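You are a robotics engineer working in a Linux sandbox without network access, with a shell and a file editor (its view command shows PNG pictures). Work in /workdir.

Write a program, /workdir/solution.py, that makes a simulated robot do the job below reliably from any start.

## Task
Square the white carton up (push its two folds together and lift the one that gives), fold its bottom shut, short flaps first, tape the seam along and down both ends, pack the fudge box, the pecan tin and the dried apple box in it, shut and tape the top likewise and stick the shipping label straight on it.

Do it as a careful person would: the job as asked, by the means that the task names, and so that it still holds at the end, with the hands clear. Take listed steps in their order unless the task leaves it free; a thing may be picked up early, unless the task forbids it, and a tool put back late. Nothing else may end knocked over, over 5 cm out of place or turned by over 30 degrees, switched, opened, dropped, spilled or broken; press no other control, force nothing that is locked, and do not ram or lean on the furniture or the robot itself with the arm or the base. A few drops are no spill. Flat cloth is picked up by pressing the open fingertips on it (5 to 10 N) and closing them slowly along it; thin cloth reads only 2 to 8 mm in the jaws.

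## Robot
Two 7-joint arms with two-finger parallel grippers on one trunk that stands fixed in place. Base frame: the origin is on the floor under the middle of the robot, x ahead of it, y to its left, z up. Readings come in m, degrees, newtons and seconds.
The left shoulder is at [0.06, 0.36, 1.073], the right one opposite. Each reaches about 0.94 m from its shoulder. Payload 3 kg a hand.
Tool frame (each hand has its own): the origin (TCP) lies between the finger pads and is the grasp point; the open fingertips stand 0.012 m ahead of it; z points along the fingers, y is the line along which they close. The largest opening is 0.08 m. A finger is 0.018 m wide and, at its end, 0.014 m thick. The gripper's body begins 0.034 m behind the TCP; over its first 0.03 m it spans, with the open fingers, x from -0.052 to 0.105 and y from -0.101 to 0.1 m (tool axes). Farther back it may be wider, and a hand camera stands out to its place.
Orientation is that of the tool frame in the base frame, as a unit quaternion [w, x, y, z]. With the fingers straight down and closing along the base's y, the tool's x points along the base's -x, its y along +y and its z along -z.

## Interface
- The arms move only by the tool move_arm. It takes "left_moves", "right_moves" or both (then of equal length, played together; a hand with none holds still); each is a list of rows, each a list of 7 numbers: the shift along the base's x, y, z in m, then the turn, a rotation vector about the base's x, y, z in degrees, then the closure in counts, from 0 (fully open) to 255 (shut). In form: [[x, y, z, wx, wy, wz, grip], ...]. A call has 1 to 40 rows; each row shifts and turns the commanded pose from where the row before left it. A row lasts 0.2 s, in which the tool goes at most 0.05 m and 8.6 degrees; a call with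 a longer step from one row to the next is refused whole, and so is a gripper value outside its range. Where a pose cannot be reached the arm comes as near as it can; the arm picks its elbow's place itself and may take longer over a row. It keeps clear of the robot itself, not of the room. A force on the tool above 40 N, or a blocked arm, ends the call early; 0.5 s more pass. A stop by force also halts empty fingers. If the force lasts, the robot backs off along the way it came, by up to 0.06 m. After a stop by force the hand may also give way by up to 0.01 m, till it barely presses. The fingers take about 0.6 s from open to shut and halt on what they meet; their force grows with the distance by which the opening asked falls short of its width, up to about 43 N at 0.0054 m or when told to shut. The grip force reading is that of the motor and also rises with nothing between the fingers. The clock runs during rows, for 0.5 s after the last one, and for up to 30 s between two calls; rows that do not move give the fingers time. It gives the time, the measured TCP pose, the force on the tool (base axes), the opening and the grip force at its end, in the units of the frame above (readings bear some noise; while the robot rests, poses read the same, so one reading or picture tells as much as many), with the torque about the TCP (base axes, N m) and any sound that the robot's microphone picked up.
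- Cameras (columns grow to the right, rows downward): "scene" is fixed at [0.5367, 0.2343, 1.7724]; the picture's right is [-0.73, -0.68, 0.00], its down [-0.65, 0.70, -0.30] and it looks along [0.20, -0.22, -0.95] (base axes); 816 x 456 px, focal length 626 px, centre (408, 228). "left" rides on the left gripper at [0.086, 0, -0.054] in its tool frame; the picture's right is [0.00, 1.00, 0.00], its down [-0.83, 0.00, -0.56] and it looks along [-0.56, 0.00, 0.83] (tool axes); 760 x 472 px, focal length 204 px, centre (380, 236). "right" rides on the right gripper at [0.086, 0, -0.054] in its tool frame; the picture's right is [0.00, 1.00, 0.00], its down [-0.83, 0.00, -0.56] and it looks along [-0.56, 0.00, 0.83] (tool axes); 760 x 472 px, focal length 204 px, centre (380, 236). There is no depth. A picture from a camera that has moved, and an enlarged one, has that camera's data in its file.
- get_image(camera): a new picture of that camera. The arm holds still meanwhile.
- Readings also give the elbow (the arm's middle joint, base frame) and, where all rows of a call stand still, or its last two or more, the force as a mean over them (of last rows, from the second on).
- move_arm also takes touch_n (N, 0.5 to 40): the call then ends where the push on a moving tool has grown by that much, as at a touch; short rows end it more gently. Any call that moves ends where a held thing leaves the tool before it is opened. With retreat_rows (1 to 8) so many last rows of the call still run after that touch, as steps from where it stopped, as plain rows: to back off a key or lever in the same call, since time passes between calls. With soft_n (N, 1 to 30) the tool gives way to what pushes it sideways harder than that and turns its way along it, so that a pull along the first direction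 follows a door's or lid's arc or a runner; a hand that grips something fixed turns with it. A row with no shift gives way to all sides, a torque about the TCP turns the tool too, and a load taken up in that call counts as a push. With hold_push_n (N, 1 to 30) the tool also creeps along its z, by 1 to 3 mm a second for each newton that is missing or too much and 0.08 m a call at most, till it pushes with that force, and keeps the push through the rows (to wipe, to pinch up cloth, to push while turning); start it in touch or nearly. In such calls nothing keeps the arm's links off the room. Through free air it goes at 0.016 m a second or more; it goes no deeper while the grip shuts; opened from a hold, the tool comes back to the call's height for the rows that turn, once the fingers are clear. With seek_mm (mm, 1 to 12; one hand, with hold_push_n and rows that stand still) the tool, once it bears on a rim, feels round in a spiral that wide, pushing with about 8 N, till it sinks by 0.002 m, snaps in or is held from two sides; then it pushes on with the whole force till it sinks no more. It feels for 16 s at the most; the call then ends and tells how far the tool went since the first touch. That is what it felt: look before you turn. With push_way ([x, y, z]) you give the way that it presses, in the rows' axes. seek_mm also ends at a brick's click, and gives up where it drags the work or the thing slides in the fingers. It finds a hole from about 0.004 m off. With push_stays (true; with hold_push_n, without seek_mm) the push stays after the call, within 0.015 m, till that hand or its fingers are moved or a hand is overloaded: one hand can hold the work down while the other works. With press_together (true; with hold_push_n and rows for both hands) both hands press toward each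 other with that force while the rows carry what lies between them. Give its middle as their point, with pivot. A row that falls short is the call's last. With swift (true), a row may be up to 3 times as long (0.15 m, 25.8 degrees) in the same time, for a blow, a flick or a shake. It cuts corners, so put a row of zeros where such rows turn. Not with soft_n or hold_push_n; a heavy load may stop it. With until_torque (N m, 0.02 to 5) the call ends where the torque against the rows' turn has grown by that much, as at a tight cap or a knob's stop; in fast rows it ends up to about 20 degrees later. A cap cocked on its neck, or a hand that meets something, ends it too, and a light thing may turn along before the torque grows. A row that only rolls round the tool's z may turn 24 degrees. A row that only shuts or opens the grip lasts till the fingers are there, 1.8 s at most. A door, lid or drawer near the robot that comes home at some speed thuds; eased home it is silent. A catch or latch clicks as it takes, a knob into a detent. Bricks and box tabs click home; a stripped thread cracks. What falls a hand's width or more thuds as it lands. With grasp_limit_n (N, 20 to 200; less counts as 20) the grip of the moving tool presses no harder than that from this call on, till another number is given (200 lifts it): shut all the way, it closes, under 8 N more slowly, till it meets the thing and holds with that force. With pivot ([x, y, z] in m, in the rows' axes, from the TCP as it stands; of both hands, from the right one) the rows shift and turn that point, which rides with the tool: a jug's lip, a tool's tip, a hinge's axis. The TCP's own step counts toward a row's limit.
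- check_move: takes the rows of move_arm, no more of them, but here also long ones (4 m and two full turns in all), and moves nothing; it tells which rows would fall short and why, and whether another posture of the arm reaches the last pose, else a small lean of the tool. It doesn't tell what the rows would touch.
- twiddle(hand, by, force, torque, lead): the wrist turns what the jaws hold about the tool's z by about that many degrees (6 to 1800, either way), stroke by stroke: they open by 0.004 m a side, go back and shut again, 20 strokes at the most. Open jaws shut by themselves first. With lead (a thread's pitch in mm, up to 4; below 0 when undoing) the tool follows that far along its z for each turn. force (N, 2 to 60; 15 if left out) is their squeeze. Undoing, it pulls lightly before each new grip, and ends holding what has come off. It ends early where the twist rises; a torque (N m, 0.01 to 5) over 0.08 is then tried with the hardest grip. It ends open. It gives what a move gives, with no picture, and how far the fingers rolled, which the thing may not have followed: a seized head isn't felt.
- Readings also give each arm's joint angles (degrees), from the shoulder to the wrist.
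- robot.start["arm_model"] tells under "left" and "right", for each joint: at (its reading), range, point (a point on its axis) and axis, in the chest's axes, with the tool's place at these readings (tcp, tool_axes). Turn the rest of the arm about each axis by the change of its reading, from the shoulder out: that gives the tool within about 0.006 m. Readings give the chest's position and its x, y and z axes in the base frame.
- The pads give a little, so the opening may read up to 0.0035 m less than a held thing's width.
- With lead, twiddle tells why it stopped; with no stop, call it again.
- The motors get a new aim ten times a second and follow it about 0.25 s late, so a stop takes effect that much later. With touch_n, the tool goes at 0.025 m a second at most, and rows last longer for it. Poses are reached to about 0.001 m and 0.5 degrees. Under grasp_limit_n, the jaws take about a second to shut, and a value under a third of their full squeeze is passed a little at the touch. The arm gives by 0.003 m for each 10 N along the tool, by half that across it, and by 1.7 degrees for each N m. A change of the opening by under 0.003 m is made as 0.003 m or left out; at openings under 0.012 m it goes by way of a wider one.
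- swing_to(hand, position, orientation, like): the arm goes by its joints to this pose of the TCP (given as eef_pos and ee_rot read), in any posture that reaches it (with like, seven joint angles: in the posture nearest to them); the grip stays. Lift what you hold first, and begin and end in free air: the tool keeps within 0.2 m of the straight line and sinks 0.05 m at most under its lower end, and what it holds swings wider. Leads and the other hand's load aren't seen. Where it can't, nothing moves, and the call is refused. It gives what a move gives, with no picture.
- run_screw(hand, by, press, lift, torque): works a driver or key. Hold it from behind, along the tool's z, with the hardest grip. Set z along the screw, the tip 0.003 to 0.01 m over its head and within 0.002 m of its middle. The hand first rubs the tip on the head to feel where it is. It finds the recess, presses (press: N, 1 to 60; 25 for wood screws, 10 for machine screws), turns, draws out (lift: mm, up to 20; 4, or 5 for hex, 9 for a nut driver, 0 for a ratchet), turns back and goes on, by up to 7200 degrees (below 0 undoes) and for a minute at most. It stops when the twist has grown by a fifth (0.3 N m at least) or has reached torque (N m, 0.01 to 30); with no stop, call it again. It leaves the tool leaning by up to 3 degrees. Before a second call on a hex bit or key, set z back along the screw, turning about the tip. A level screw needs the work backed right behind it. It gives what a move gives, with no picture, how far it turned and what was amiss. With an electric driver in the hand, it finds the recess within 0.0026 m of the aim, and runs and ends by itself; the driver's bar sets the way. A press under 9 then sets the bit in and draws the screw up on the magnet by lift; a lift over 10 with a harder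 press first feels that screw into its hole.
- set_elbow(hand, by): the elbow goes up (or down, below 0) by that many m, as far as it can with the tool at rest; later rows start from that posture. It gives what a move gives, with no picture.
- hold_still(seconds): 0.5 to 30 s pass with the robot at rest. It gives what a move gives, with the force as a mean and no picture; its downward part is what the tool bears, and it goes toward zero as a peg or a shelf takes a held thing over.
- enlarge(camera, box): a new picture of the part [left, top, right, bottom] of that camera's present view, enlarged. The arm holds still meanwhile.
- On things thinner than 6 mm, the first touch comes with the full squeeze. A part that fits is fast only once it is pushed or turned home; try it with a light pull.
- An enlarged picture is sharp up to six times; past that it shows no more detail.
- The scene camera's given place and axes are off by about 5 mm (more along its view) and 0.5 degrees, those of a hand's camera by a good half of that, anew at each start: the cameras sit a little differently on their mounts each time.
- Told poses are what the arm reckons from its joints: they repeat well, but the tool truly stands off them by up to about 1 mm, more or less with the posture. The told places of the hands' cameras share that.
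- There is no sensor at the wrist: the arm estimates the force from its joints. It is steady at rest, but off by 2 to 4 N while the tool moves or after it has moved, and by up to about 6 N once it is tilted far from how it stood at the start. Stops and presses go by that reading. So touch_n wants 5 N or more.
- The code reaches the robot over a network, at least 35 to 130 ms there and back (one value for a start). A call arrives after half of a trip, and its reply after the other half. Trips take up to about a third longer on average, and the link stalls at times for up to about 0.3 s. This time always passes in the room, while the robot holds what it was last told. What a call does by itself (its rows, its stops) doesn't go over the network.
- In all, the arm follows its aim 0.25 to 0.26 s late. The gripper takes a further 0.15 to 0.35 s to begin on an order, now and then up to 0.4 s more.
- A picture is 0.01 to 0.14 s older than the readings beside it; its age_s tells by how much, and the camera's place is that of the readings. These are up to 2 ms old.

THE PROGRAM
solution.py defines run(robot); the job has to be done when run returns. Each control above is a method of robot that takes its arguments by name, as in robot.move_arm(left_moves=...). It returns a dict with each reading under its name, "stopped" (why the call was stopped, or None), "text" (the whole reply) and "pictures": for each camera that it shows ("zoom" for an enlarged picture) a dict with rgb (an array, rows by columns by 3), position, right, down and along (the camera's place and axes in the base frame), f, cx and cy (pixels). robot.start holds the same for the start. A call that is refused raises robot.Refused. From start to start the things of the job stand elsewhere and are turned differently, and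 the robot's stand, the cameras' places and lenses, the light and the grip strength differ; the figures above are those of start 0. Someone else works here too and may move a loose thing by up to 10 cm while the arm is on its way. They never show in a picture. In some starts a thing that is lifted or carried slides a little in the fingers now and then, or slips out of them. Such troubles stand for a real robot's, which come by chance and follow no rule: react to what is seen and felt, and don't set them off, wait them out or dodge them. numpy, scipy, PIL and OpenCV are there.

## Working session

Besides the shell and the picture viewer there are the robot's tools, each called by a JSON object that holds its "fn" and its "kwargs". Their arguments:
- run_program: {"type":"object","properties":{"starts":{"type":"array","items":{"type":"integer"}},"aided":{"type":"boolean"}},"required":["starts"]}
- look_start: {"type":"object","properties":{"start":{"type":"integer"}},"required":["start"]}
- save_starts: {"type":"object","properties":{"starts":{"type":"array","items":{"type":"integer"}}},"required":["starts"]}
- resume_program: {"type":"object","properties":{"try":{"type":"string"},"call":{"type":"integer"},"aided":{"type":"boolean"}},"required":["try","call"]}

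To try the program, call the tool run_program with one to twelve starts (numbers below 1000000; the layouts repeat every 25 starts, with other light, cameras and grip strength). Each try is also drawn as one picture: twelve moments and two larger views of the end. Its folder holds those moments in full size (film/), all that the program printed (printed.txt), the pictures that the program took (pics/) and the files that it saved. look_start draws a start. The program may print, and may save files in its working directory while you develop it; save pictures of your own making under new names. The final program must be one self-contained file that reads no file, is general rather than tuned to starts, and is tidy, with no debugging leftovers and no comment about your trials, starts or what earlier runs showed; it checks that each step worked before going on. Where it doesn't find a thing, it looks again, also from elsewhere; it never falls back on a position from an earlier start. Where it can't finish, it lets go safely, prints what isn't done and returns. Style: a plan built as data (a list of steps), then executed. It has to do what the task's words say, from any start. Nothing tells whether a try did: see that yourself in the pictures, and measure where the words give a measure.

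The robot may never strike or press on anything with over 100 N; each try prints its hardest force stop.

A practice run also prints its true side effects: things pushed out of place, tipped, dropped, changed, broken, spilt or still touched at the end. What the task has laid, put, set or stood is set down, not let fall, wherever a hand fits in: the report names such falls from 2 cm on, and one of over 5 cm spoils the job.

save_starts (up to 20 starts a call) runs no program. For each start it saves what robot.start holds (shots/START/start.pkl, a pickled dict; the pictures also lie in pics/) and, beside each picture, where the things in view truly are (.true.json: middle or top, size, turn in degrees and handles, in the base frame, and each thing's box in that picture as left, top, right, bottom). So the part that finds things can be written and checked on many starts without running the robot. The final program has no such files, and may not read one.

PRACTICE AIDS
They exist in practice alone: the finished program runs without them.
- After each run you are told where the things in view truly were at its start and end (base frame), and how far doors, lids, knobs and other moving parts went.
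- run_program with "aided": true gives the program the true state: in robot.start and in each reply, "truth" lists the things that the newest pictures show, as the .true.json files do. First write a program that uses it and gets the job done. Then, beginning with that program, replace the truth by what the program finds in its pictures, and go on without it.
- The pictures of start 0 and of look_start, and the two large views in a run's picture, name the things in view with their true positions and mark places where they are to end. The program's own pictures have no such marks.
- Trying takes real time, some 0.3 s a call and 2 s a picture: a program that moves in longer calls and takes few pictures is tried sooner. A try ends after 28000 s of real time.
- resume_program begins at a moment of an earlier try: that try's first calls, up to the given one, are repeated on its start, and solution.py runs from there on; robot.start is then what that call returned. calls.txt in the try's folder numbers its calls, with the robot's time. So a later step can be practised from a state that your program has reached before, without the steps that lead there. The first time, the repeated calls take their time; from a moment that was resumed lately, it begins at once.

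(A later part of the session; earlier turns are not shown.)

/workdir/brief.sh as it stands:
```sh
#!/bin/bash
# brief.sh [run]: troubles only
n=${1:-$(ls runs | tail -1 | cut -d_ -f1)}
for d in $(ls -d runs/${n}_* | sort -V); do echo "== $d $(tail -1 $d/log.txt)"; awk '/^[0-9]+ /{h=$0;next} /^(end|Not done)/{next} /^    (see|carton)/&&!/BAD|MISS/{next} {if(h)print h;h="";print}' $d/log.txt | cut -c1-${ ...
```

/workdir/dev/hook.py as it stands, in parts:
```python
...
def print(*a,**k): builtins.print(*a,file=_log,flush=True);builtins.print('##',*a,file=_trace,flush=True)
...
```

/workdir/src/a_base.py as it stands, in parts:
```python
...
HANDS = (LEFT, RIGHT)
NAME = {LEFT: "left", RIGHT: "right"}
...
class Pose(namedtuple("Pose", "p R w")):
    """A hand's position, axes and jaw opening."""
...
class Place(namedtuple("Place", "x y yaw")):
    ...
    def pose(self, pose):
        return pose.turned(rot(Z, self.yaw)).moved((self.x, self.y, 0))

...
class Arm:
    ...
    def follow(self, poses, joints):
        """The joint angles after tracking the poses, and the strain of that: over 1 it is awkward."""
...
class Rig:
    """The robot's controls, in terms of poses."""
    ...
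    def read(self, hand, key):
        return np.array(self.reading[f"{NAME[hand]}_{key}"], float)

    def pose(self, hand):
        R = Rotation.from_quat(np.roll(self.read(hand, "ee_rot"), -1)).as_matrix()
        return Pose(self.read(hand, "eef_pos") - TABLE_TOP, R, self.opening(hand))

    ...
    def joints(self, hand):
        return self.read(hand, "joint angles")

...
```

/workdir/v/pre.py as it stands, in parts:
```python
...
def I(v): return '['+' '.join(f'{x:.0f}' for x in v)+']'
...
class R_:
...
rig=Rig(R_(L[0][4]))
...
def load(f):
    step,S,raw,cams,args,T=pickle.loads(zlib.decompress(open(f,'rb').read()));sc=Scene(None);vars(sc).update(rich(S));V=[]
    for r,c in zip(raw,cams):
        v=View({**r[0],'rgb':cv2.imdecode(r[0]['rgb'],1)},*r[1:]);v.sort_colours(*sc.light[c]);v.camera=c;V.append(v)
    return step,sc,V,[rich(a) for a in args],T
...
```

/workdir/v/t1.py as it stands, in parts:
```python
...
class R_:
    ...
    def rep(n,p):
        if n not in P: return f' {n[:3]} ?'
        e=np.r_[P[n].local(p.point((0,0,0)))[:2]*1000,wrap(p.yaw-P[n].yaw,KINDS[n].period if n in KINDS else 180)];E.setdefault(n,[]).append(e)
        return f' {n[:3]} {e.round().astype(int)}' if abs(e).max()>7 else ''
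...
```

{"fn": "run_program", "kwargs": {"starts": [0,8,10,16,23,20], "aided": true}}

```text
start 0: the program ran to its end; ended at 9 s after 6 calls; force stops 0; side effects: none; picture: runs/054_start0/film.png
truly, at the start (base frame, m): fudge box middle [0.613, -0.236, 0.758], turned -86.0 degrees; white carton inside top [0.684, 0.22, 0.818], turned -93.0 degrees; pecan tin middle [0.697, -0.245, 0.771], turned 3.0 degrees; dried apple box middle [0.693, -0.442, 0.76], turned -48.0 degrees; shipping label middle [0.823, -0.25, 0.815], turned -90.0 degrees; white carton front bottom flap middle [0.64, 0.222, 0.742], turned to 0.0 degrees (shut 90.0, open 0.0); white carton left bottom flap middle [0.645, 0.257, 0.748], turned to 0.0 degrees (shut 90.0, open 0.0); white carton back bottom flap middle [0.633, 0.072, 0.751], turned to 0.0 degrees (shut 90.0, open 0.0); white carton right bottom flap middle [0.635, 0.037, 0.744], turned to -0.0 degrees (shut 90.0, open 0.0); white carton left wall middle [0.73, 0.253, 0.748], turned to 2.0 degrees (shut 90.0, open 0.0); white carton back wall middle [0.722, 0.068, 0.751], turned to 178.0 degrees (shut 90.0, open 0.0); white carton right wall middle [0.72, 0.033, 0.744], turned to 2.0 degrees (shut 90.0, open 0.0); white carton left top flap middle [0.815, 0.249, 0.748], turned to 0.0 degrees (shut 90.0, open 0.0); white carton front top flap middle [0.817, 0.214, 0.742], turned to 0.0 degrees (shut 90.0, open 0.0); blue tape gun middle [0.742, 0.438, 0.769], turned -5.0 degrees; white carton back top flap middle [0.81, 0.064, 0.751], turned to 0.0 degrees (shut 90.0, open 0.0)
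truly, at the end (base frame, m): white carton middle [0.728, 0.218, 0.742], turned -93.0 degrees; fudge box middle [0.613, -0.236, 0.758], turned -86.0 degrees; white carton inside top [0.684, 0.22, 0.818], turned -93.0 degrees; pecan tin middle [0.697, -0.245, 0.771], turned 3.0 degrees; dried apple box middle [0.693, -0.442, 0.76], turned -48.0 degrees; shipping label middle [0.823, -0.25, 0.815], turned -90.0 degrees; blue tape gun middle [0.742, 0.438, 0.769], turned -5.0 degrees; label feeder middle [0.849, -0.25, 0.777], turned -90.0 degrees
truly, parts that move: white carton front bottom flap turns from 90 (shut) to 0 (open) degrees: 0 at the start, 0 to 0 on the way, 0 at the end; white carton left bottom flap turns from 90 (shut) to 0 (open) degrees: 0 at the start, 0 to 0 on the way, 0 at the end; white carton back bottom flap turns from 90 (shut) to 0 (open) degrees: 0 at the start, 0 to 0 on the way, 0 at the end; white carton right bottom flap turns from 90 (shut) to 0 (open) degrees: -0 at the start, -0 to -0 on the way, -0 at the end; white carton left wall turns from 90 (shut) to 0 (open) degrees: 2 at the start, 2 to 2 on the way, 2 at the end; white carton back wall turns from 90 (shut) to 0 (open) degrees: 178 at the start, 178 to 178 on the way, 178 at the end; white carton right wall turns from 90 (shut) to 0 (open) degrees: 2 at the start, 2 to 2 on the way, 2 at the end; white carton left top flap turns from 90 (shut) to 0 (open) degrees: 0 at the start, 0 to 0 on the way, 0 at the end

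start 8: the program ran to its end; ended at 173 s after 87 calls; force stops 0; side effects: gift carton back bottom is still touched; gift carton front bottom is still touched; picture: runs/054_start8/film.png
truly, at the start (base frame, m): fudge box middle [0.795, -0.384, 0.758], turned -105.0 degrees; white carton inside top [0.64, 0.161, 0.818], turned -84.0 degrees; pecan tin middle [0.655, -0.159, 0.771], turned -134.0 degrees; dried apple box middle [0.663, -0.307, 0.76], turned -121.0 degrees; shipping label middle [0.794, -0.209, 0.815], turned -72.0 degrees; white carton left bottom flap middle [0.596, 0.191, 0.748], turned to 0.0 degrees (shut 90.0, open 0.0); white carton front bottom flap middle [0.596, 0.156, 0.742], turned to 0.0 degrees (shut 90.0, open 0.0); white carton left wall middle [0.681, 0.2, 0.748], turned to 2.0 degrees (shut 90.0, open 0.0); white carton back bottom flap middle [0.612, 0.007, 0.751], turned to 0.0 degrees (shut 90.0, open 0.0); white carton back wall middle [0.7, 0.016, 0.751], turned to 178.0 degrees (shut 90.0, open 0.0); white carton left top flap middle [0.765, 0.209, 0.748], turned to 0.0 degrees (shut 90.0, open 0.0); white carton right bottom flap middle [0.62, -0.028, 0.744], turned to -0.0 degrees (shut 90.0, open 0.0); white carton front top flap middle [0.773, 0.175, 0.742], turned to 0.0 degrees (shut 90.0, open 0.0); white carton right wall middle [0.704, -0.019, 0.744], turned to 2.0 degrees (shut 90.0, open 0.0); label feeder middle [0.819, -0.201, 0.777], turned -72.0 degrees; white carton back top flap middle [0.789, 0.026, 0.751], turned to 0.0 degrees (shut 90.0, open 0.0)
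truly, at the end (base frame, m): white carton middle [0.594, 0.131, 0.866], turned -87.0 degrees; fudge box middle [0.795, -0.384, 0.758], turned -105.0 degrees; white carton inside top [0.671, 0.134, 0.911], turned -87.0 degrees; pecan tin middle [0.618, -0.189, 0.771], turned -134.0 degrees; dried apple box middle [0.663, -0.307, 0.76], turned -121.0 degrees; shipping label middle [0.794, -0.209, 0.815], turned -72.0 degrees; white carton right bottom flap middle [0.676, 0.058, 0.913], turned to 90.0 degrees (shut 90.0, open 0.0); white carton right wall middle [0.677, 0.019, 0.866], turned to 87.4 degrees (shut 90.0, open 0.0); white carton back bottom flap middle [0.71, 0.13, 0.917], turned to 90.3 degrees (shut 90.0, open 0.0); white carton front bottom flap middle [0.633, 0.133, 0.917], turned to 90.3 degrees (shut 90.0, open 0.0); white carton back wall middle [0.748, 0.132, 0.866], turned to 92.6 degrees (shut 90.0, open 0.0); white carton right top flap middle [0.676, 0.02, 0.781], turned to 0.1 degrees (shut 90.0, open 0.0); white carton left bottom flap middle [0.666, 0.205, 0.913], turned to 90.0 degrees (shut 90.0, open 0.0); white carton back top flap middle [0.748, 0.132, 0.778], turned to 0.6 degrees (shut 90.0, open 0.0); white carton front top flap middle [0.596, 0.131, 0.778], turned to 2.3 degrees (shut 90.0, open 0.0); white carton left wall middle [0.666, 0.243, 0.866], turned to 87.4 degrees (shut 90.0, open 0.0)
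truly, parts that move: white carton left bottom flap turns from 90 (shut) to 0 (open) degrees: 0 at the start, 0 to 107.8 on the way, 90 at the end; white carton front bottom flap turns from 90 (shut) to 0 (open) degrees: 0 at the start, -4.2 to 90.3 on the way, 90.3 at the end; white carton left wall turns from 90 (shut) to 0 (open) degrees: 2 at the start, 2 to 87.6 on the way, 87.4 at the end; white carton back bottom flap turns from 90 (shut) to 0 (open) degrees: 0 at the start, -1.4 to 90.3 on the way, 90.3 at the end; white carton back wall turns from 90 (shut) to 0 (open) degrees: 178 at the start, 92.4 to 178 on the way, 92.6 at the end; white carton left top flap turns from 90 (shut) to 0 (open) degrees: 0 at the start, 0 to 0 on the way, -0 at the end; white carton right bottom flap turns from 90 (shut) to 0 (open) degrees: -0 at the start, -0 to 107.2 on the way, 90 at the end; white carton front top flap turns from 90 (shut) to 0 (open) degrees: 0 at the start, 0 to 2.3 on the way, 2.3 at the end

start 10: the program ran to its end; ended at 171 s after 93 calls; force stops 0; side effects: gift carton back bottom is still touched; gift carton front bottom is still touched; picture: runs/054_start10/film.png
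truly, at the start (base frame, m): fudge box middle [0.633, -0.282, 0.758], turned 72.0 degrees; white carton inside top [0.684, 0.137, 0.818], turned -103.0 degrees; pecan tin middle [0.803, -0.396, 0.771], turned -93.0 degrees; dried apple box middle [0.589, -0.49, 0.76], turned 102.0 degrees; shipping label middle [0.771, -0.23, 0.815], turned -104.0 degrees; white carton left bottom flap middle [0.652, 0.18, 0.748], turned to 0.0 degrees (shut 90.0, open 0.0); white carton front bottom flap middle [0.641, 0.147, 0.742], turned to 0.0 degrees (shut 90.0, open 0.0); white carton left wall middle [0.735, 0.161, 0.748], turned to 2.0 degrees (shut 90.0, open 0.0); white carton left top flap middle [0.818, 0.143, 0.748], turned to 0.0 degrees (shut 90.0, open 0.0); white carton front top flap middle [0.814, 0.107, 0.742], turned to 0.0 degrees (shut 90.0, open 0.0); white carton back bottom flap middle [0.608, 0.0, 0.751], turned to 0.0 degrees (shut 90.0, open 0.0); white carton back wall middle [0.694, -0.019, 0.751], turned to 178.0 degrees (shut 90.0, open 0.0); white carton right bottom flap middle [0.604, -0.035, 0.744], turned to -0.0 degrees (shut 90.0, open 0.0); blue tape gun middle [0.909, 0.344, 0.769], turned -23.0 degrees; white carton right wall middle [0.686, -0.054, 0.744], turned to 2.0 degrees (shut 90.0, open 0.0); white carton back top flap middle [0.781, -0.039, 0.751], turned to 0.0 degrees (shut 90.0, open 0.0)
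truly, at the end (base frame, m): white carton middle [0.595, 0.063, 0.866], turned -86.0 degrees; white carton inside top [0.671, 0.068, 0.911], turned -86.0 degrees; pecan tin middle [0.803, -0.396, 0.771], turned -93.0 degrees; dried apple box middle [0.589, -0.49, 0.76], turned 102.0 degrees; shipping label middle [0.771, -0.23, 0.815], turned -104.0 degrees; white carton right bottom flap middle [0.678, -0.009, 0.913], turned to 89.7 degrees (shut 90.0, open 0.0); white carton right wall middle [0.678, -0.047, 0.866], turned to 87.4 degrees (shut 90.0, open 0.0); white carton back bottom flap middle [0.71, 0.063, 0.918], turned to 88.2 degrees (shut 90.0, open 0.0); white carton front bottom flap middle [0.633, 0.065, 0.918], turned to 88.8 degrees (shut 90.0, open 0.0); white carton back wall middle [0.748, 0.066, 0.866], turned to 92.6 degrees (shut 90.0, open 0.0); white carton left bottom flap middle [0.665, 0.138, 0.913], turned to 89.7 degrees (shut 90.0, open 0.0); white carton back top flap middle [0.747, 0.066, 0.778], turned to 2.0 degrees (shut 90.0, open 0.0); white carton front top flap middle [0.596, 0.063, 0.778], turned to 2.0 degrees (shut 90.0, open 0.0); white carton left wall middle [0.665, 0.176, 0.866], turned to 87.4 degrees (shut 90.0, open 0.0); white carton left top flap middle [0.665, 0.176, 0.782], turned to -0.0 degrees (shut 90.0, open 0.0); blue tape gun middle [0.758, 0.363, 0.769], turned 26.0 degrees
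truly, parts that move: white carton left bottom flap turns from 90 (shut) to 0 (open) degrees: 0 at the start, 0 to 104.5 on the way, 89.7 at the end; white carton front bottom flap turns from 90 (shut) to 0 (open) degrees: 0 at the start, -3.4 to 90.3 on the way, 88.8 at the end; white carton left wall turns from 90 (shut) to 0 (open) degrees: 2 at the start, 2 to 87.9 on the way, 87.4 at the end; white carton left top flap turns from 90 (shut) to 0 (open) degrees: 0 at the start, 0 to 0 on the way, -0 at the end; white carton front top flap turns from 90 (shut) to 0 (open) degrees: 0 at the start, 0 to 2.6 on the way, 2 at the end; white carton back bottom flap turns from 90 (shut) to 0 (open) degrees: 0 at the start, -1.6 to 90.3 on the way, 88.2 at the end; white carton back wall turns from 90 (shut) to 0 (open) degrees: 178 at the start, 92.1 to 178 on the way, 92.6 at the end; white carton right bottom flap turns from 90 (shut) to 0 (open) degrees: -0 at the start, -0 to 104.7 on the way, 89.7 at the end

start 16: the program ran to its end; ended at 75 s after 29 calls; force stops 0; side effects: none; picture: runs/054_start16/film.png
truly, at the start (base frame, m): fudge box middle [0.646, -0.033, 0.758], turned 176.0 degrees; white carton inside top [0.654, 0.344, 0.818], turned -75.0 degrees; pecan tin middle [0.815, 0.08, 0.771], turned -21.0 degrees; dried apple box middle [0.734, -0.157, 0.76], turned 37.0 degrees; shipping label middle [0.867, -0.047, 0.815], turned -106.0 degrees; white carton left bottom flap middle [0.606, 0.367, 0.748], turned to 0.0 degrees (shut 90.0, open 0.0); white carton front bottom flap middle [0.612, 0.332, 0.742], turned to 0.0 degrees (shut 90.0, open 0.0); white carton back bottom flap middle [0.651, 0.187, 0.751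], turned to 0.0 degrees (shut 90.0, open 0.0); white carton left wall middle [0.688, 0.389, 0.748], turned to 2.0 degrees (shut 90.0, open 0.0); white carton right bottom flap middle [0.664, 0.154, 0.744], turned to -0.0 degrees (shut 90.0, open 0.0); white carton back wall middle [0.737, 0.211, 0.751], turned to 178.0 degrees (shut 90.0, open 0.0); white carton left top flap middle [0.77, 0.412, 0.748], turned to 0.0 degrees (shut 90.0, open 0.0); white carton right wall middle [0.746, 0.177, 0.744], turned to 2.0 degrees (shut 90.0, open 0.0); white carton front top flap middle [0.783, 0.379, 0.742], turned to 0.0 degrees (shut 90.0, open 0.0)
truly, at the end (base frame, m): white carton middle [0.697, 0.355, 0.742], turned -75.0 degrees; fudge box middle [0.722, -0.292, 0.758], turned 176.0 degrees; white carton inside top [0.654, 0.344, 0.818], turned -75.0 degrees; pecan tin middle [0.622, -0.192, 0.771], turned -22.0 degrees; dried apple box middle [0.734, -0.157, 0.76], turned 37.0 degrees; shipping label middle [0.867, -0.047, 0.815], turned -106.0 degrees; blue tape gun middle [0.828, 0.585, 0.769], turned 6.0 degrees; white carton left top flap middle [0.77, 0.412, 0.748], turned to 0.0 degrees (shut 90.0, open 0.0); white carton left wall middle [0.688, 0.389, 0.748], turned to 2.0 degrees (shut 90.0, open 0.0); white carton front top flap middle [0.783, 0.379, 0.742], turned to 0.0 degrees (shut 90.0, open 0.0); white carton left bottom flap middle [0.606, 0.367, 0.748], turned to 0.0 degrees (shut 90.0, open 0.0); white carton front bottom flap middle [0.612, 0.332, 0.742], turned to 0.0 degrees (shut 90.0, open 0.0); label feeder middle [0.892, -0.054, 0.777], turned -106.0 degrees; white carton right bottom flap middle [0.664, 0.154, 0.744], turned to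 -0.0 degrees (shut 90.0, open 0.0); white carton back top flap middle [0.823, 0.235, 0.751], turned to 0.0 degrees (shut 90.0, open 0.0); white carton back bottom flap middle [0.651, 0.187, 0.751], turned to 0.0 degrees (shut 90.0, open 0.0)
truly, parts that move: white carton left bottom flap turns from 90 (shut) to 0 (open) degrees: 0 at the start, 0 to 0 on the way, 0 at the end; white carton front bottom flap turns from 90 (shut) to 0 (open) degrees: 0 at the start, 0 to 0 on the way, 0 at the end; white carton back bottom flap turns from 90 (shut) to 0 (open) degrees: 0 at the start, 0 to 0 on the way, 0 at the end; white carton left wall turns from 90 (shut) to 0 (open) degrees: 2 at the start, 2 to 2 on the way, 2 at the end; white carton right bottom flap turns from 90 (shut) to 0 (open) degrees: -0 at the start, -0 to -0 on the way, -0 at the end; white carton back wall turns from 90 (shut) to 0 (open) degrees: 178 at the start, 178 to 178 on the way, 178 at the end; white carton left top flap turns from 90 (shut) to 0 (open) degrees: 0 at the start, 0 to 0 on the way, 0 at the end; white carton right wall turns from 90 (shut) to 0 (open) degrees: 2 at the start, 2 to 2 on the way, 2 at the end

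start 23: the program ran to its end; ended at 264 s after 141 calls; force stops 1, the hardest at 41 N; side effects: gift carton front bottom is still touched; picture: runs/054_start23/film.png
truly, at the start (base frame, m): fudge box middle [0.533, -0.323, 0.758], turned -120.0 degrees; white carton inside top [0.664, 0.105, 0.818], turned -106.0 degrees; pecan tin middle [0.549, -0.19, 0.771], turned 29.0 degrees; dried apple box middle [0.662, -0.412, 0.76], turned 108.0 degrees; shipping label middle [0.695, -0.249, 0.815], turned -103.0 degrees; white carton left bottom flap middle [0.635, 0.15, 0.748], turned to 0.0 degrees (shut 90.0, open 0.0); white carton front bottom flap middle [0.622, 0.118, 0.742], turned to 0.0 degrees (shut 90.0, open 0.0); white carton left wall middle [0.717, 0.127, 0.748], turned to 2.0 degrees (shut 90.0, open 0.0); white carton left top flap middle [0.798, 0.104, 0.748], turned to 0.0 degrees (shut 90.0, open 0.0); white carton back bottom flap middle [0.581, -0.027, 0.751], turned to 0.0 degrees (shut 90.0, open 0.0); white carton front top flap middle [0.793, 0.069, 0.742], turned to 0.0 degrees (shut 90.0, open 0.0); label feeder middle [0.72, -0.255, 0.777], turned -103.0 degrees; white carton right bottom flap middle [0.575, -0.061, 0.744], turned to -0.0 degrees (shut 90.0, open 0.0); white carton back wall middle [0.666, -0.051, 0.751], turned to 178.0 degrees (shut 90.0, open 0.0); white carton right wall middle [0.656, -0.085, 0.744], turned to 2.0 degrees (shut 90.0, open 0.0); blue tape gun middle [0.822, 0.323, 0.769], turned -18.0 degrees
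truly, at the end (base frame, m): white carton middle [0.734, 0.135, 0.866], turned 89.0 degrees; fudge box middle [0.533, -0.323, 0.758], turned -120.0 degrees; white carton inside top [0.658, 0.136, 0.911], turned 89.0 degrees; pecan tin middle [0.549, -0.19, 0.771], turned 29.0 degrees; dried apple box middle [0.662, -0.412, 0.76], turned 108.0 degrees; shipping label middle [0.695, -0.249, 0.815], turned -103.0 degrees; white carton left bottom flap middle [0.657, 0.063, 0.914], turned to 88.1 degrees (shut 90.0, open 0.0); white carton front bottom flap middle [0.702, 0.135, 0.937], turned to 59.2 degrees (shut 90.0, open 0.0); white carton left wall middle [0.656, 0.025, 0.866], turned to 89.2 degrees (shut 90.0, open 0.0); white carton back bottom flap middle [0.611, 0.138, 0.941], turned to 52.0 degrees (shut 90.0, open 0.0); white carton back wall middle [0.581, 0.138, 0.866], turned to 90.8 degrees (shut 90.0, open 0.0); white carton right bottom flap middle [0.658, 0.21, 0.915], turned to 87.7 degrees (shut 90.0, open 0.0); white carton left top flap middle [0.656, 0.025, 0.782], turned to -0.0 degrees (shut 90.0, open 0.0); white carton front top flap middle [0.734, 0.135, 0.778], turned to 0.8 degrees (shut 90.0, open 0.0); white carton right wall middle [0.659, 0.249, 0.866], turned to 89.2 degrees (shut 90.0, open 0.0); white carton back top flap middle [0.582, 0.138, 0.778], turned to 1.2 degrees (shut 90.0, open 0.0)
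truly, parts that move: white carton left bottom flap turns from 90 (shut) to 0 (open) degrees: 0 at the start, 0 to 106.6 on the way, 88.1 at the end; white carton front bottom flap turns from 90 (shut) to 0 (open) degrees: 0 at the start, -2.9 to 70.1 on the way, 59.2 at the end; white carton left wall turns from 90 (shut) to 0 (open) degrees: 2 at the start, 2 to 89.3 on the way, 89.2 at the end; white carton left top flap turns from 90 (shut) to 0 (open) degrees: 0 at the start, 0 to 0 on the way, -0 at the end; white carton back bottom flap turns from 90 (shut) to 0 (open) degrees: 0 at the start, -1.4 to 90.3 on the way, 52 at the end; white carton front top flap turns from 90 (shut) to 0 (open) degrees: 0 at the start, -0.2 to 7.2 on the way, 0.8 at the end; white carton right bottom flap turns from 90 (shut) to 0 (open) degrees: -0 at the start, -0 to 106.5 on the way, 87.7 at the end; white carton back wall turns from 90 (shut) to 0 (open) degrees: 178 at the start, 90.7 to 178 on the way, 90.8 at the end

start 20: the program ran to its end; ended at 173 s after 74 calls; force stops 0; side effects: none; picture: runs/054_start20/film.png
truly, at the start (base frame, m): white carton middle [0.659, 0.304, 0.742], turned 111.0 degrees; fudge box middle [0.625, 0.081, 0.758], turned 106.0 degrees; white carton inside top [0.701, 0.32, 0.818], turned 111.0 degrees; pecan tin middle [0.804, -0.048, 0.771], turned 113.0 degrees; dried apple box middle [0.689, -0.113, 0.76], turned 78.0 degrees; shipping label middle [0.749, 0.098, 0.815], turned -101.0 degrees; white carton back top flap middle [0.522, 0.411, 0.751], turned to 0.0 degrees (shut 90.0, open 0.0); white carton back wall middle [0.605, 0.444, 0.751], turned to 178.0 degrees (shut 90.0, open 0.0);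 white carton front top flap middle [0.577, 0.272, 0.742], turned to 0.0 degrees (shut 90.0, open 0.0); white carton back bottom flap middle [0.688, 0.476, 0.751], turned to 0.0 degrees (shut 90.0, open 0.0); white carton left top flap middle [0.593, 0.24, 0.748], turned to 0.0 degrees (shut 90.0, open 0.0); white carton left wall middle [0.672, 0.271, 0.748], turned to 2.0 degrees (shut 90.0, open 0.0); label feeder middle [0.774, 0.093, 0.777], turned -101.0 degrees; white carton front bottom flap middle [0.742, 0.336, 0.742], turned to 0.0 degrees (shut 90.0, open 0.0); white carton left bottom flap middle [0.751, 0.302, 0.748], turned to 0.0 degrees (shut 90.0, open 0.0)
truly, at the end (base frame, m): white carton middle [0.526, 0.326, 0.866], turned -90.0 degrees; fudge box middle [0.581, 0.03, 0.758], turned 107.0 degrees; white carton inside top [0.603, 0.326, 0.911], turned -90.0 degrees; pecan tin middle [0.804, -0.048, 0.771], turned 113.0 degrees; dried apple box middle [0.689, -0.113, 0.76], turned 78.0 degrees; shipping label middle [0.749, 0.098, 0.815], turned -101.0 degrees; white carton left bottom flap middle [0.6, 0.401, 0.937], turned to 51.5 degrees (shut 90.0, open 0.0); white carton right bottom flap middle [0.603, 0.207, 0.951], turned to -0.0 degrees (shut 90.0, open 0.0); white carton left wall middle [0.603, 0.43, 0.866], turned to 84.5 degrees (shut 90.0, open 0.0); white carton right wall middle [0.603, 0.207, 0.866], turned to 84.5 degrees (shut 90.0, open 0.0); white carton back bottom flap middle [0.68, 0.311, 0.955], turned to -1.3 degrees (shut 90.0, open 0.0); white carton front bottom flap middle [0.524, 0.326, 0.955], turned to -3.1 degrees (shut 90.0, open 0.0); white carton back wall middle [0.679, 0.311, 0.866], turned to 95.5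 degrees (shut 90.0, open 0.0); white carton left top flap middle [0.603, 0.43, 0.782], turned to 0.0 degrees (shut 90.0, open 0.0); white carton right top flap middle [0.603, 0.207, 0.782], turned to -0.0 degrees (shut 90.0, open 0.0); white carton back top flap middle [0.679, 0.311, 0.778], turned to 0.1 degrees (shut 90.0, open 0.0)
truly, parts that move: white carton back top flap turns from 90 (shut) to 0 (open) degrees: 0 at the start, 0 to 0.1 on the way, 0.1 at the end; white carton back wall turns from 90 (shut) to 0 (open) degrees: 178 at the start, 91 to 178 on the way, 95.5 at the end; white carton front top flap turns from 90 (shut) to 0 (open) degrees: 0 at the start, 0 to 0.9 on the way, 0.9 at the end; white carton back bottom flap turns from 90 (shut) to 0 (open) degrees: 0 at the start, -1.3 to 1.1 on the way, -1.3 at the end; white carton left top flap turns from 90 (shut) to 0 (open) degrees: 0 at the start, 0 to 0 on the way, 0 at the end; white carton left wall turns from 90 (shut) to 0 (open) degrees: 2 at the start, 2 to 89 on the way, 84.5 at the end; white carton front bottom flap turns from 90 (shut) to 0 (open) degrees: 0 at the start, -3.1 to 0.1 on the way, -3.1 at the end; white carton left bottom flap turns from 90 (shut) to 0 (open) degrees: 0 at the start, 0 to 103.7 on the way, 51.5 at the end
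```

```bash
cd /workdir && ./brief.sh
```

```text
== runs/054_start0 end @6 3s
0 find the things @0 0s
    see 3 label feeder [-432 398 79] BAD
1 make room @5 3s
   TROUBLE 5 Trouble("the fudge box can't be reached")
Could not make room: the fudge box can't be reached.
== runs/054_start8 end @87 173s
0 find the things @0 0s
    see 3 label feeder [-184 403 155] BAD
4 fold the bottom's short flaps @49 104s
    carton 56 [0.675 0.131 2.311] [87 -1 -0 93 107]  err [-2 3 -3 2 -6 -1 -35 -2] [0.51 0.01 0.  ] BAD
6 tape one half of the bottom @80 158s
   TROUBLE 86 Trouble('the left hand fell short of its aim')
Could not tape one half of the bottom: the left hand fell short of its aim.
== runs/054_start10 end @93 171s
4 fold the bottom's short flaps @50 94s
    carton 57 [0.674 0.068 3.592] [87 -1 -1 59 104]  err [7 0 2 -1 10 2 -1 1] [0.63 0.   0.  ] BAD
    carton 62 [0.673 0.067 3.592] [87 -1 -1 92 92]  err [-3 2 6 -3 0 9 -2 -2] [0.38 0.   0.01] BAD
6 tape one half of the bottom @81 147s
   ! 92 171s mo travel:877<tape_half:1321 |l p[719 488 288] w0.0 F[-0 -2 -0] q[34 33 -61 101 64 68 78] |r p[686 -22 195] w17.1 F[2 1 8] q[-12 42 38 98 46 44 67] stopped in row 9 (left hand): the held thing left
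   TROUBLE 92 Trouble('a move was stopped (stopped in row 9 (left hand): the held thing left the tool; the commanded pose is now the measured one)')
Could not tape one half of the bottom: a move was stopped (stopped in row 9 (left hand): the held thing left the tool; the commanded pose is now the measured one).
== runs/054_start16 end @29 75s
0 find the things @0 0s
    see 3 dried apple box [160 -215 -18] BAD
1 make room @5 3s
   TROUBLE 28 Trouble('the left hand fell short of its aim')
Could not make room: the left hand fell short of its aim.
== runs/054_start20 end @74 172s
3 stand it bottom up @66 156s
   TROUBLE 73 Trouble('the left hand fell short of its aim')
Could not stand it bottom up: the left hand fell short of its aim.
== runs/054_start23 end @141 264s
0 find the things @0 0s
    see 3 label feeder [-342 -49 80] BAD
4 fold the bottom's short flaps @50 94s
    carton 57 [0.677 0.131 2.811] [87 -1 -0 93 106]  err [0 -1 0 -1 5 -0 -35 -1] [0.58 0.01 0.  ] BAD
6 tape one half of the bottom @81 144s
    carton 86 [ 0.673  0.134 -0.512] [87 40 90 90 90]  err [2 0 0 -1 50 -0 0 0] [0.75 0.01 0.  ] BAD
    carton 124 [0.668 0.132 0.512] [87 38 53 88 89]  err [1 -1 -0 -0 -0 38 2 0] [0.77 0.01 0.03] BAD
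8 tape the other half of the bottom @137 253s
   ! 140 264s mo hold_shut:1273<tape_half:1314 |r p[684 46 215] w22.9 F[2 2 4] q[14 36 15 95 69 44 61] stopped in row 29 (right hand): the force on the tool passed its limit at 41 N (the readings are from after
   TROUBLE 140 Trouble('a move was stopped (stopped in row 29 (right hand): the force on the tool passed its limit at 41 N (the readings are from after the stop); the commanded pose is now the measured one)')
Could not tape the other half of the bottom: a move was stopped (stopped in row 29 (right hand): the force on the tool passed its limit at 41 N (the readings are from after the stop); the commanded pose is now 
23:12:34
```

```bash
cd /workdir && tail -4 runs/054_start20/trace.txt | cut -c1-400|head -1; grep -B3 'TROUBLE' runs/054_start20/trace.txt | cut -c1-300;  grep -B2 'TROUBLE' runs/054_start16/trace.txt runs/054_start8/trace.txt -h| cut -c1-300; cat > v/rep.py <<'E'
exec(open('v/pre.py').read())
def calls():
    for f in sorted(glob.glob('runs/*/rows.pkl'))[:12]:
        S,R=pickle.load(open(f,'rb'));rig=Rig(R_(S))
        for i,(n,k,a,b) in enumerate(R):
            if n!='move_arm': continue
            for h in HANDS:
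                rows=k.get(NAME[h]+'_moves')
                if not rows: continue
                rig.reading=a;p=rig.pose(h);q0=rig.joints(h);P=[]
                for r in rows: p=Pose(p.p+r[:3],Rotation.from_rotvec(r[3:6],degrees=True).as_matrix()@p.R,0);P.append(p)
                rig.reading=b;yield f[5:-9],i,h,rig.arms[h],q0,P,rig.joints(h)
E
python3 - <<'E'
exec(open('v/rep.py').read())
E=[]
for f,i,h,arm,q0,P,q1 in calls():
    q=arm.follow(P,q0)[0];e=abs(q-q1).max();E.append(e)
    if e>14: print(f,i,h,len(P),I(q0),'real',I(q1),'mine',I(q))
print(len(E),np.percentile(E,[50,75,90,97]))
E
```

```text
##    TROUBLE 73 Trouble('the left hand fell short of its aim')
71 170s mo stand_up:1143 |l p[676 380 244] w30.4 F[-0 -1 0] q[-146 -36 124 102 66 88 46] 
72 171s mo stand_up:1144 |l p[676 418 289] w30.4 F[-0 -2 -0] q[-150 -34 122 97 62 93 48] 
73 172s mo travel:877<go_home:885 |l p[656 531 297] w79.9 F[-0 -2 -1] q[-164 -72 92 82 106 142 41] 
##    TROUBLE 73 Trouble('the left hand fell short of its aim')
27 70s mo travel:877<go_home:885 |r p[594 -118 300] w80.1 F[0 -2 -0] q[-18 10 29 124 73 63 54] 
28 75s mo travel:877<approach:1014 |l p[760 551 281] w77.8 F[0 -1 -1] q[43 62 -84 98 89 66 119] 
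##    TROUBLE 28 Trouble('the left hand fell short of its aim')
--
##     carton 85 [0.671 0.131 2.811] [87 90 90 90 90]  err [5 3 1 -0 -0 -0 0 0] [0.82 0.   0.  ] 
86 173s mo travel:877<approach:1014 |l p[780 483 281] w79.4 F[1 2 -2] q[48 63 -83 98 90 65 119] |r p[682 44 192] w17.9 F[0 -1 18] q[11 40 17 92 62 47 64] 
##    TROUBLE 86 Trouble('the left hand fell short of its aim')
054_start16 21 1 17 [-50 40 43 90 38 79 64] real [43 62 -84 98 89 66 119] mine [35 61 -63 99 93 44 116]
054_start20 56 1 4 [-150 -34 122 97 62 93 48] real [-164 -72 92 82 106 142 41] mine [-162 -88 73 81 121 161 33]
054_start23 24 1 11 [-56 84 74 112 113 -1 -22] real [-56 54 52 120 42 49 43] mine [-65 97 74 103 157 -31 -92]
054_start8 23 1 23 [-72 65 65 133 43 24 42] real [-41 47 51 124 144 34 -17] mine [-61 97 69 132 -3 -31 82]
054_start8 64 1 16 [-41 37 31 88 45 82 62] real [48 63 -83 98 90 65 119] mine [41 62 -63 98 92 44 117]
372 [0.543 1.007 1.784 7.1  ]
```

```bash
cd /workdir && ls && wc -l src/*.py && cat src/a_base.py
```

```text
__pycache__
brief.sh
dev
devk.py
devu.py
last.sh
lay.py
mk.py
mk.sh
mont.py
pics
runs
shots
solution.py
src
start0
tab.py
v
  366 src/a_base.py
  349 src/b_see.py
  141 src/c_poses.py
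  550 src/d_job.py
   12 src/e_run.py
 1418 total
"""Square up a flat carton, shut and tape its bottom, pack it, shut and tape its top and label it.

Lengths are in metres and angles in degrees. Heights count from the table top. Each thing has its
own frame (a Place); in the carton's, x runs across it away from the robot and y along it to the left.
"""
import math
from collections import namedtuple
from contextlib import suppress

import cv2
import numpy as np
from scipy.spatial.transform import Rotation

X, Y, Z = np.eye(3)
LEFT, RIGHT = 1, -1
HANDS = (LEFT, RIGHT)
NAME = {LEFT: "left", RIGHT: "right"}
TABLE_TOP = 0.74 * Z


class Trouble(Exception):
    """A step did not go as it should."""


# ---------------------------------------------------------------- geometry

def cos(angle):
    return math.cos(math.radians(angle))


def sin(angle):
    return math.sin(math.radians(angle))


def wrap(angle, period=360):
    return (angle + period / 2) % period - period / 2


def vec(*values):
    return np.array(values, float)


def unit(v):
    return v / np.linalg.norm(v)


def rot(axis, angle):
    return cv2.Rodrigues(axis * math.radians(angle))[0]


def rotvec(R):
    return Rotation.from_matrix(R).as_rotvec(degrees=True)


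def sweep(start, end, step):
    """Evenly spaced values from start to end, at most step apart."""
    return np.linspace(start, end, math.ceil(abs(end - start) / step) + 1)


def lean(side, angle):
    """Tool axes of a hand that leans out to that side from upright, its camera on the inside."""
    along = -Z * cos(angle) - side * Y * sin(angle)
    camera = Z * sin(angle) - side * Y * cos(angle)
    return np.column_stack([camera, np.cross(along, camera), along])


def reaching(angle):
    """Tool axes of a hand that points along x by that angle from straight down, its camera ahead."""
    return rot(Z, -90) @ lean(RIGHT, angle)


def block(xs, ys, zs):
    return np.array([(x, y, z) for x in xs for y in ys for z in zs], float)


def drum(x, y, radius, zs):
    return np.array([(x + radius * cos(a), y + radius * sin(a), z) for a in range(0, 360, 20) for z in zs])


class Pose(namedtuple("Pose", "p R w")):
    """A hand's position, axes and jaw opening."""

    def moved(self, shift):
        return Pose(self.p + shift, self.R, self.w)

    def turned(self, R):
        return Pose(R @ self.p, R @ self.R, self.w)

    def backed(self, distance):
        return self.moved(-distance * self.R[:, 2])

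    def jaws(self, opening):
        return Pose(self.p, self.R, opening)


class Place(namedtuple("Place", "x y yaw")):
    """A frame that lies on the table."""

    def point(self, p):
        return np.asarray(p) @ rot(Z, self.yaw).T + (self.x, self.y, 0)

    def local(self, p):
        return (np.asarray(p) - (self.x, self.y, 0)) @ rot(Z, self.yaw)

    def pose(self, pose):
        return pose.turned(rot(Z, self.yaw)).moved((self.x, self.y, 0))

    def shifted(self, x, y, turn=0):
        return Place(*self.point((x, y, 0))[:2], self.yaw + turn)

    def toward(self, other, part):
        return Place(*(a + (b - a) * part for a, b in zip(self, other)))

    def distance(self, other):
        return math.hypot(self[0] - other[0], self[1] - other[1])


BASE = Place(0, 0, 0)


# ---------------------------------------------------------------- the robot

TIP, PAD, FINGER, OPEN = 0.0115, 0.009, 0.014, 0.08
HAND_BODY = [
    ((-0.022, 0.022), (-0.103, 0.103), (-0.11, -0.037)),
    ((-0.052, -0.028), (-0.016, 0.016), (-0.083, -0.048)),
    ((0.072, 0.112), (-0.016, 0.016), (-0.088, -0.052)),
    ((-0.042, 0.042), (-0.042, 0.042), (-0.29, -0.11)),
]
ELBOW_OUT = vec(-40, 40, 45, 105, 70, 60, 35)
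POSTURES = [ELBOW_OUT, vec(0, 45, 0, 85, 0, 50, -40), vec(0, 45, 0, 85, 0, 50, -160)]


def finger_blocks(opening):
    half = opening / 2
    return [((-PAD, PAD), (side * (half + inner), side * (half + outer)), zs) for side in (1, -1)
            for inner, outer, zs in ((0, FINGER, (-0.008, TIP)), (0.005, 0.025, (-0.04, -0.02)))]


def tip_at(point, R, edge, opening):
    """The pose that puts the line x = edge of the fingertips at the point."""
    return Pose(point - R @ vec(edge, 0, TIP), R, opening)


def jacobian(tool, points, axes):
    return np.vstack([np.cross(axes, tool - points).T, 0.3 * axes.T])


class Arm:
    """An arm's kinematics."""

    def __init__(self, model, chest, chest_axes):
        turn = np.array(chest_axes, float).T
        self.zero = np.array(model["at"], float)
        self.low, self.high = np.array(model["range"], float).T + ((2,), (-2,))
        self.points = np.array(model["point"]) @ turn.T + chest
        self.axes = np.array([unit(turn @ axis) for axis in model["axis"]])
        self.tcp = turn @ model["tcp"] + chest
        self.tool = Rotation.from_matrix(turn @ np.array(model["tool_axes"]).T).as_matrix()
        self.shoulder = self.points[0]

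    def forward(self, joints):
        """The tool's position and axes, and each joint's point and axis."""
        R, shift = np.eye(3), np.zeros(3)
        points, axes = np.empty((2, 7, 3))
        for i, angle in enumerate(joints - self.zero):
            points[i], axes[i] = R @ self.points[i] + shift, R @ self.axes[i]
            R = R @ rot(self.axes[i], angle)
            shift = points[i] - R @ self.points[i]
        return R @ self.tcp + shift, R @ self.tool, points, axes

    def solve(self, pose, joints, rounds=25, keep_elbow=False):
        """Joint angles near the given ones that reach the pose, and by how much they miss it."""
        joints = np.array(joints, float)
        for _ in range(rounds):
            p, R, points, axes = self.forward(joints)
            error = np.r_[pose.p - p, 0.3 * cv2.Rodrigues(pose.R @ R.T)[0].ravel()]
            miss = np.linalg.norm(error)
            if miss < 3e-4:
                break
            error *= min(1, 0.08 / miss)
            rates = jacobian(p, points, axes)
            rates[:, 2] *= not keep_elbow
            for _ in range(2):
                change = rates.T @ np.linalg.solve(rates @ rates.T + 4e-4 * np.eye(6), error)
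                stuck = np.where(change < 0, joints <= self.low, joints >= self.high)
                if not stuck.any():
                    break
                rates[:, stuck] = 0
            joints = np.clip(joints + np.degrees(change), self.low, self.high)
        return joints, miss

    def margin(self, joints):
        return np.minimum(joints - self.low, self.high - joints).min()

    def follow(self, poses, joints):
        """The joint angles after tracking the poses, and the strain of that: over 1 it is awkward."""
        strain = 0
        for pose in poses:
            reached, miss = self.solve(pose, joints)
            leap, margin = np.abs(reached - joints).max(), self.margin(reached)
            strain = max(strain, 2000 * max(0, miss - 0.0005) + 0.1 * max(0, leap - 25) + 0.15 * max(0, 15 - margin))
            joints = reached
        return joints, strain

    def swivel(self, pose, joints, way):
        """The postures for the pose that follow one another as the elbow swings one way."""
        postures, heading = [], way * np.eye(7)[2]
        for _ in range(12):
            p, _, points, axes = self.forward(joints)
            idle = np.linalg.svd(jacobian(p, points, axes))[2][-1]
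            heading = idle * np.sign(idle @ heading)
            joints, miss = self.solve(pose, np.clip(joints + 15 * heading, self.low, self.high))
            if miss > 0.001:
                break
            postures.append(joints)
        return postures

    def reaches(self, pose):
        """Whether some posture takes the pose well within the joints' ranges."""
        found = (self.solve(pose, start, 50) for start in POSTURES)
        return self.slack(pose) > 0.004 and any(miss < 0.001 and self.margin(joints) > 6 for joints, miss in found)

    def slack(self, pose):
        """How much farther the arm could stretch at this pose."""
        to_shoulder = (self.shoulder - pose.backed(0.21).p) @ pose.R
        return 0.718 - math.hypot(math.hypot(*to_shoulder[:2]) - 0.088, to_shoulder[2])


def between(start, end, long_way=False):
    """Poses that tip the tool over by the shortest way and roll it the short or the long way round."""
    axis = np.cross(start.R[:, 2], end.R[:, 2])
    tilt = math.degrees(math.atan2(np.linalg.norm(axis), start.R[:, 2] @ end.R[:, 2]))
    axis = unit(axis) if tilt > 1e-3 else X
    roll = rotvec((rot(axis, tilt) @ start.R).T @ end.R)[2]
    roll -= 360 * np.sign(roll) * long_way
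    count = int(max(np.linalg.norm(end.p - start.p) / 0.045, math.hypot(tilt, roll) / 8.3)) + 1
    return [Pose(start.p + (end.p - start.p) * part, rot(axis, tilt * part) @ start.R @ rot(Z, roll * part), end.w)
            for part in np.arange(1, count + 1) / count]


class Rig:
    """The robot's controls, in terms of poses."""

    def __init__(self, robot):
        self.robot, self.reading = robot, robot.start
        chest = np.array(robot.start["chest position"]) - TABLE_TOP
        self.arms = {h: Arm(robot.start["arm_model"][NAME[h]], chest, robot.start["chest axes"]) for h in HANDS}
        self.aim = {h: self.pose(h) for h in HANDS}

    def read(self, hand, key):
        return np.array(self.reading[f"{NAME[hand]}_{key}"], float)

    def pose(self, hand):
        R = Rotation.from_quat(np.roll(self.read(hand, "ee_rot"), -1)).as_matrix()
        return Pose(self.read(hand, "eef_pos") - TABLE_TOP, R, self.opening(hand))

    def opening(self, hand):
        return float(self.read(hand, "gripper_width"))

    def joints(self, hand):
        return self.read(hand, "joint angles")

    def force(self, hand):
        return self.read(hand, "force")

    def give(self, hand):
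        """How far the hand is held off its aim."""
        return self.pose(hand).p - self.aim[hand].p

    def resync(self, hands):
        for hand in hands:
            self.aim[hand] = self.pose(hand).jaws(self.aim[hand].w)

    def note(self, reading):
        self.reading = reading
        if reading["stopped"]:
            self.resync(HANDS)
            raise Trouble(f"a move was stopped ({reading['stopped']})")

    def move(self, place, paths, step=0.04, turn=8, **options):
        """Take each hand in straight lines through its poses, which are given in the place's frame."""
        rows = {hand: [] for hand in paths}
        for i in range(max(map(len, paths.values()))):
            legs = {}
            for hand, path in paths.items():
                start, end = self.aim[hand], place.pose(path[min(i, len(path) - 1)])
                legs[hand], self.aim[hand] = np.r_[end.p - start.p, rotvec(end.R @ start.R.T)], end
            count = max(math.ceil(max(np.linalg.norm(leg[:3]) / step, np.linalg.norm(leg[3:]) / turn, 1) - 1e-6)
                        for leg in legs.values())
            for hand, leg in legs.items():
                closure = float(np.clip(255 * (1 - self.aim[hand].w / OPEN), 0, 255))
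                rows[hand] += [(leg / count).tolist() + [closure]] * count
        for first in range(0, max(map(len, rows.values())), 40):
            moves = {f"{NAME[hand]}_moves": rows[hand][first:first + 40] for hand in paths}
            self.note(self.robot.move_arm(**moves, **options))
        short = [hand for hand in paths if np.linalg.norm(self.give(hand)) > 0.025]
        if short:
            self.resync(short)
            raise Trouble(f"the {NAME[short[0]]} hand fell short of its aim")

    def route(self, hand, poses, direct):
        """Poses on a way through the given ones that suits the joints."""
        start, joints, path = self.aim[hand], self.joints(hand), []
        for end in poses:
            choices = []
            for long_way in (0, 1):
                part = between(start, end, long_way)
                reached, strain = self.arms[hand].follow(part, joints)
                cost = strain + 3 * long_way + 0.3 * max(0, abs(reached[6] + 45) - 150)
                choices.append((cost, part, reached))
                if cost < 3 or direct:
                    break
            _, part, joints = min(choices, key=lambda choice: choice[0])
            start, path = end, path + part
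        return path

    def fly(self, place, paths, direct=False):
        """Go fast through free air."""
        routes = {hand: self.route(hand, [place.pose(pose) for pose in path], direct) for hand, path in paths.items()}
        self.move(BASE, routes, 0.049, 8.5)

    def swing(self, hand, like):
        """Change to the posture nearest to the given joint angles, if there is a way to it."""
        pose = self.aim[hand]
        orientation = np.roll(Rotation.from_matrix(pose.R).as_quat(), 1)
        with suppress(self.robot.Refused):
            self.note(self.robot.swing_to(hand=NAME[hand], position=(pose.p + TABLE_TOP).tolist(),
                                          orientation=orientation.tolist(), like=like.tolist()))

    def limber(self, hand, place, poses):
        """Swing the elbow to where it suits the coming poses best."""
        arm, joints = self.arms[hand], self.joints(hand)
        poses = [self.aim[hand], *map(place.pose, poses)]
        path = [pose for start, end in zip(poses, poses[1:]) for pose in between(start, end)]
        least, best = arm.follow(path, joints)[1] - 1, []
        for way in (1, -1) if least > 0 else ():
            postures = arm.swivel(poses[0], joints, way)
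            for count in range(2, len(postures) + 1, 2):
                if (cost := arm.follow(path, postures[count - 1])[1] + 0.05 * count) < least:
                    least, best = cost, postures[:count]
        for posture in best[::-6][::-1]:
            self.swing(hand, posture)

    def shift(self, hand, by, step=0.04):
        self.move(BASE, {hand: [self.aim[hand].moved(by)]}, step)

    def grip(self, hands, opening, **options):
        self.move(BASE, {hand: [self.aim[hand].jaws(opening)] for hand in hands}, **options)

    def solids(self, camera):
        """The parts of the robot that may stand in a camera's view."""
        parts = []
        for hand in HANDS:
            pose, joints = self.pose(hand), self.arms[hand].forward(self.joints(hand))[2]
            fingers = [block(*sides) for sides in finger_blocks(pose.w)]
            near = [np.vstack(fingers[:2]), np.vstack(fingers[2:])]
            if camera != NAME[hand]:
                near += [block(*sides) for sides in HAND_BODY]
                bulk = block(*[(-0.06, 0.06)] * 3)
                parts.append(np.vstack([joints[3] + bulk, joints[5] + bulk]))
            parts += [points @ pose.R.T + pose.p for points in near]
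        return parts

    def view(self, camera):
        return View(self.robot.get_image(camera=camera)["pictures"][camera], self.solids(camera), camera != "scene")
```

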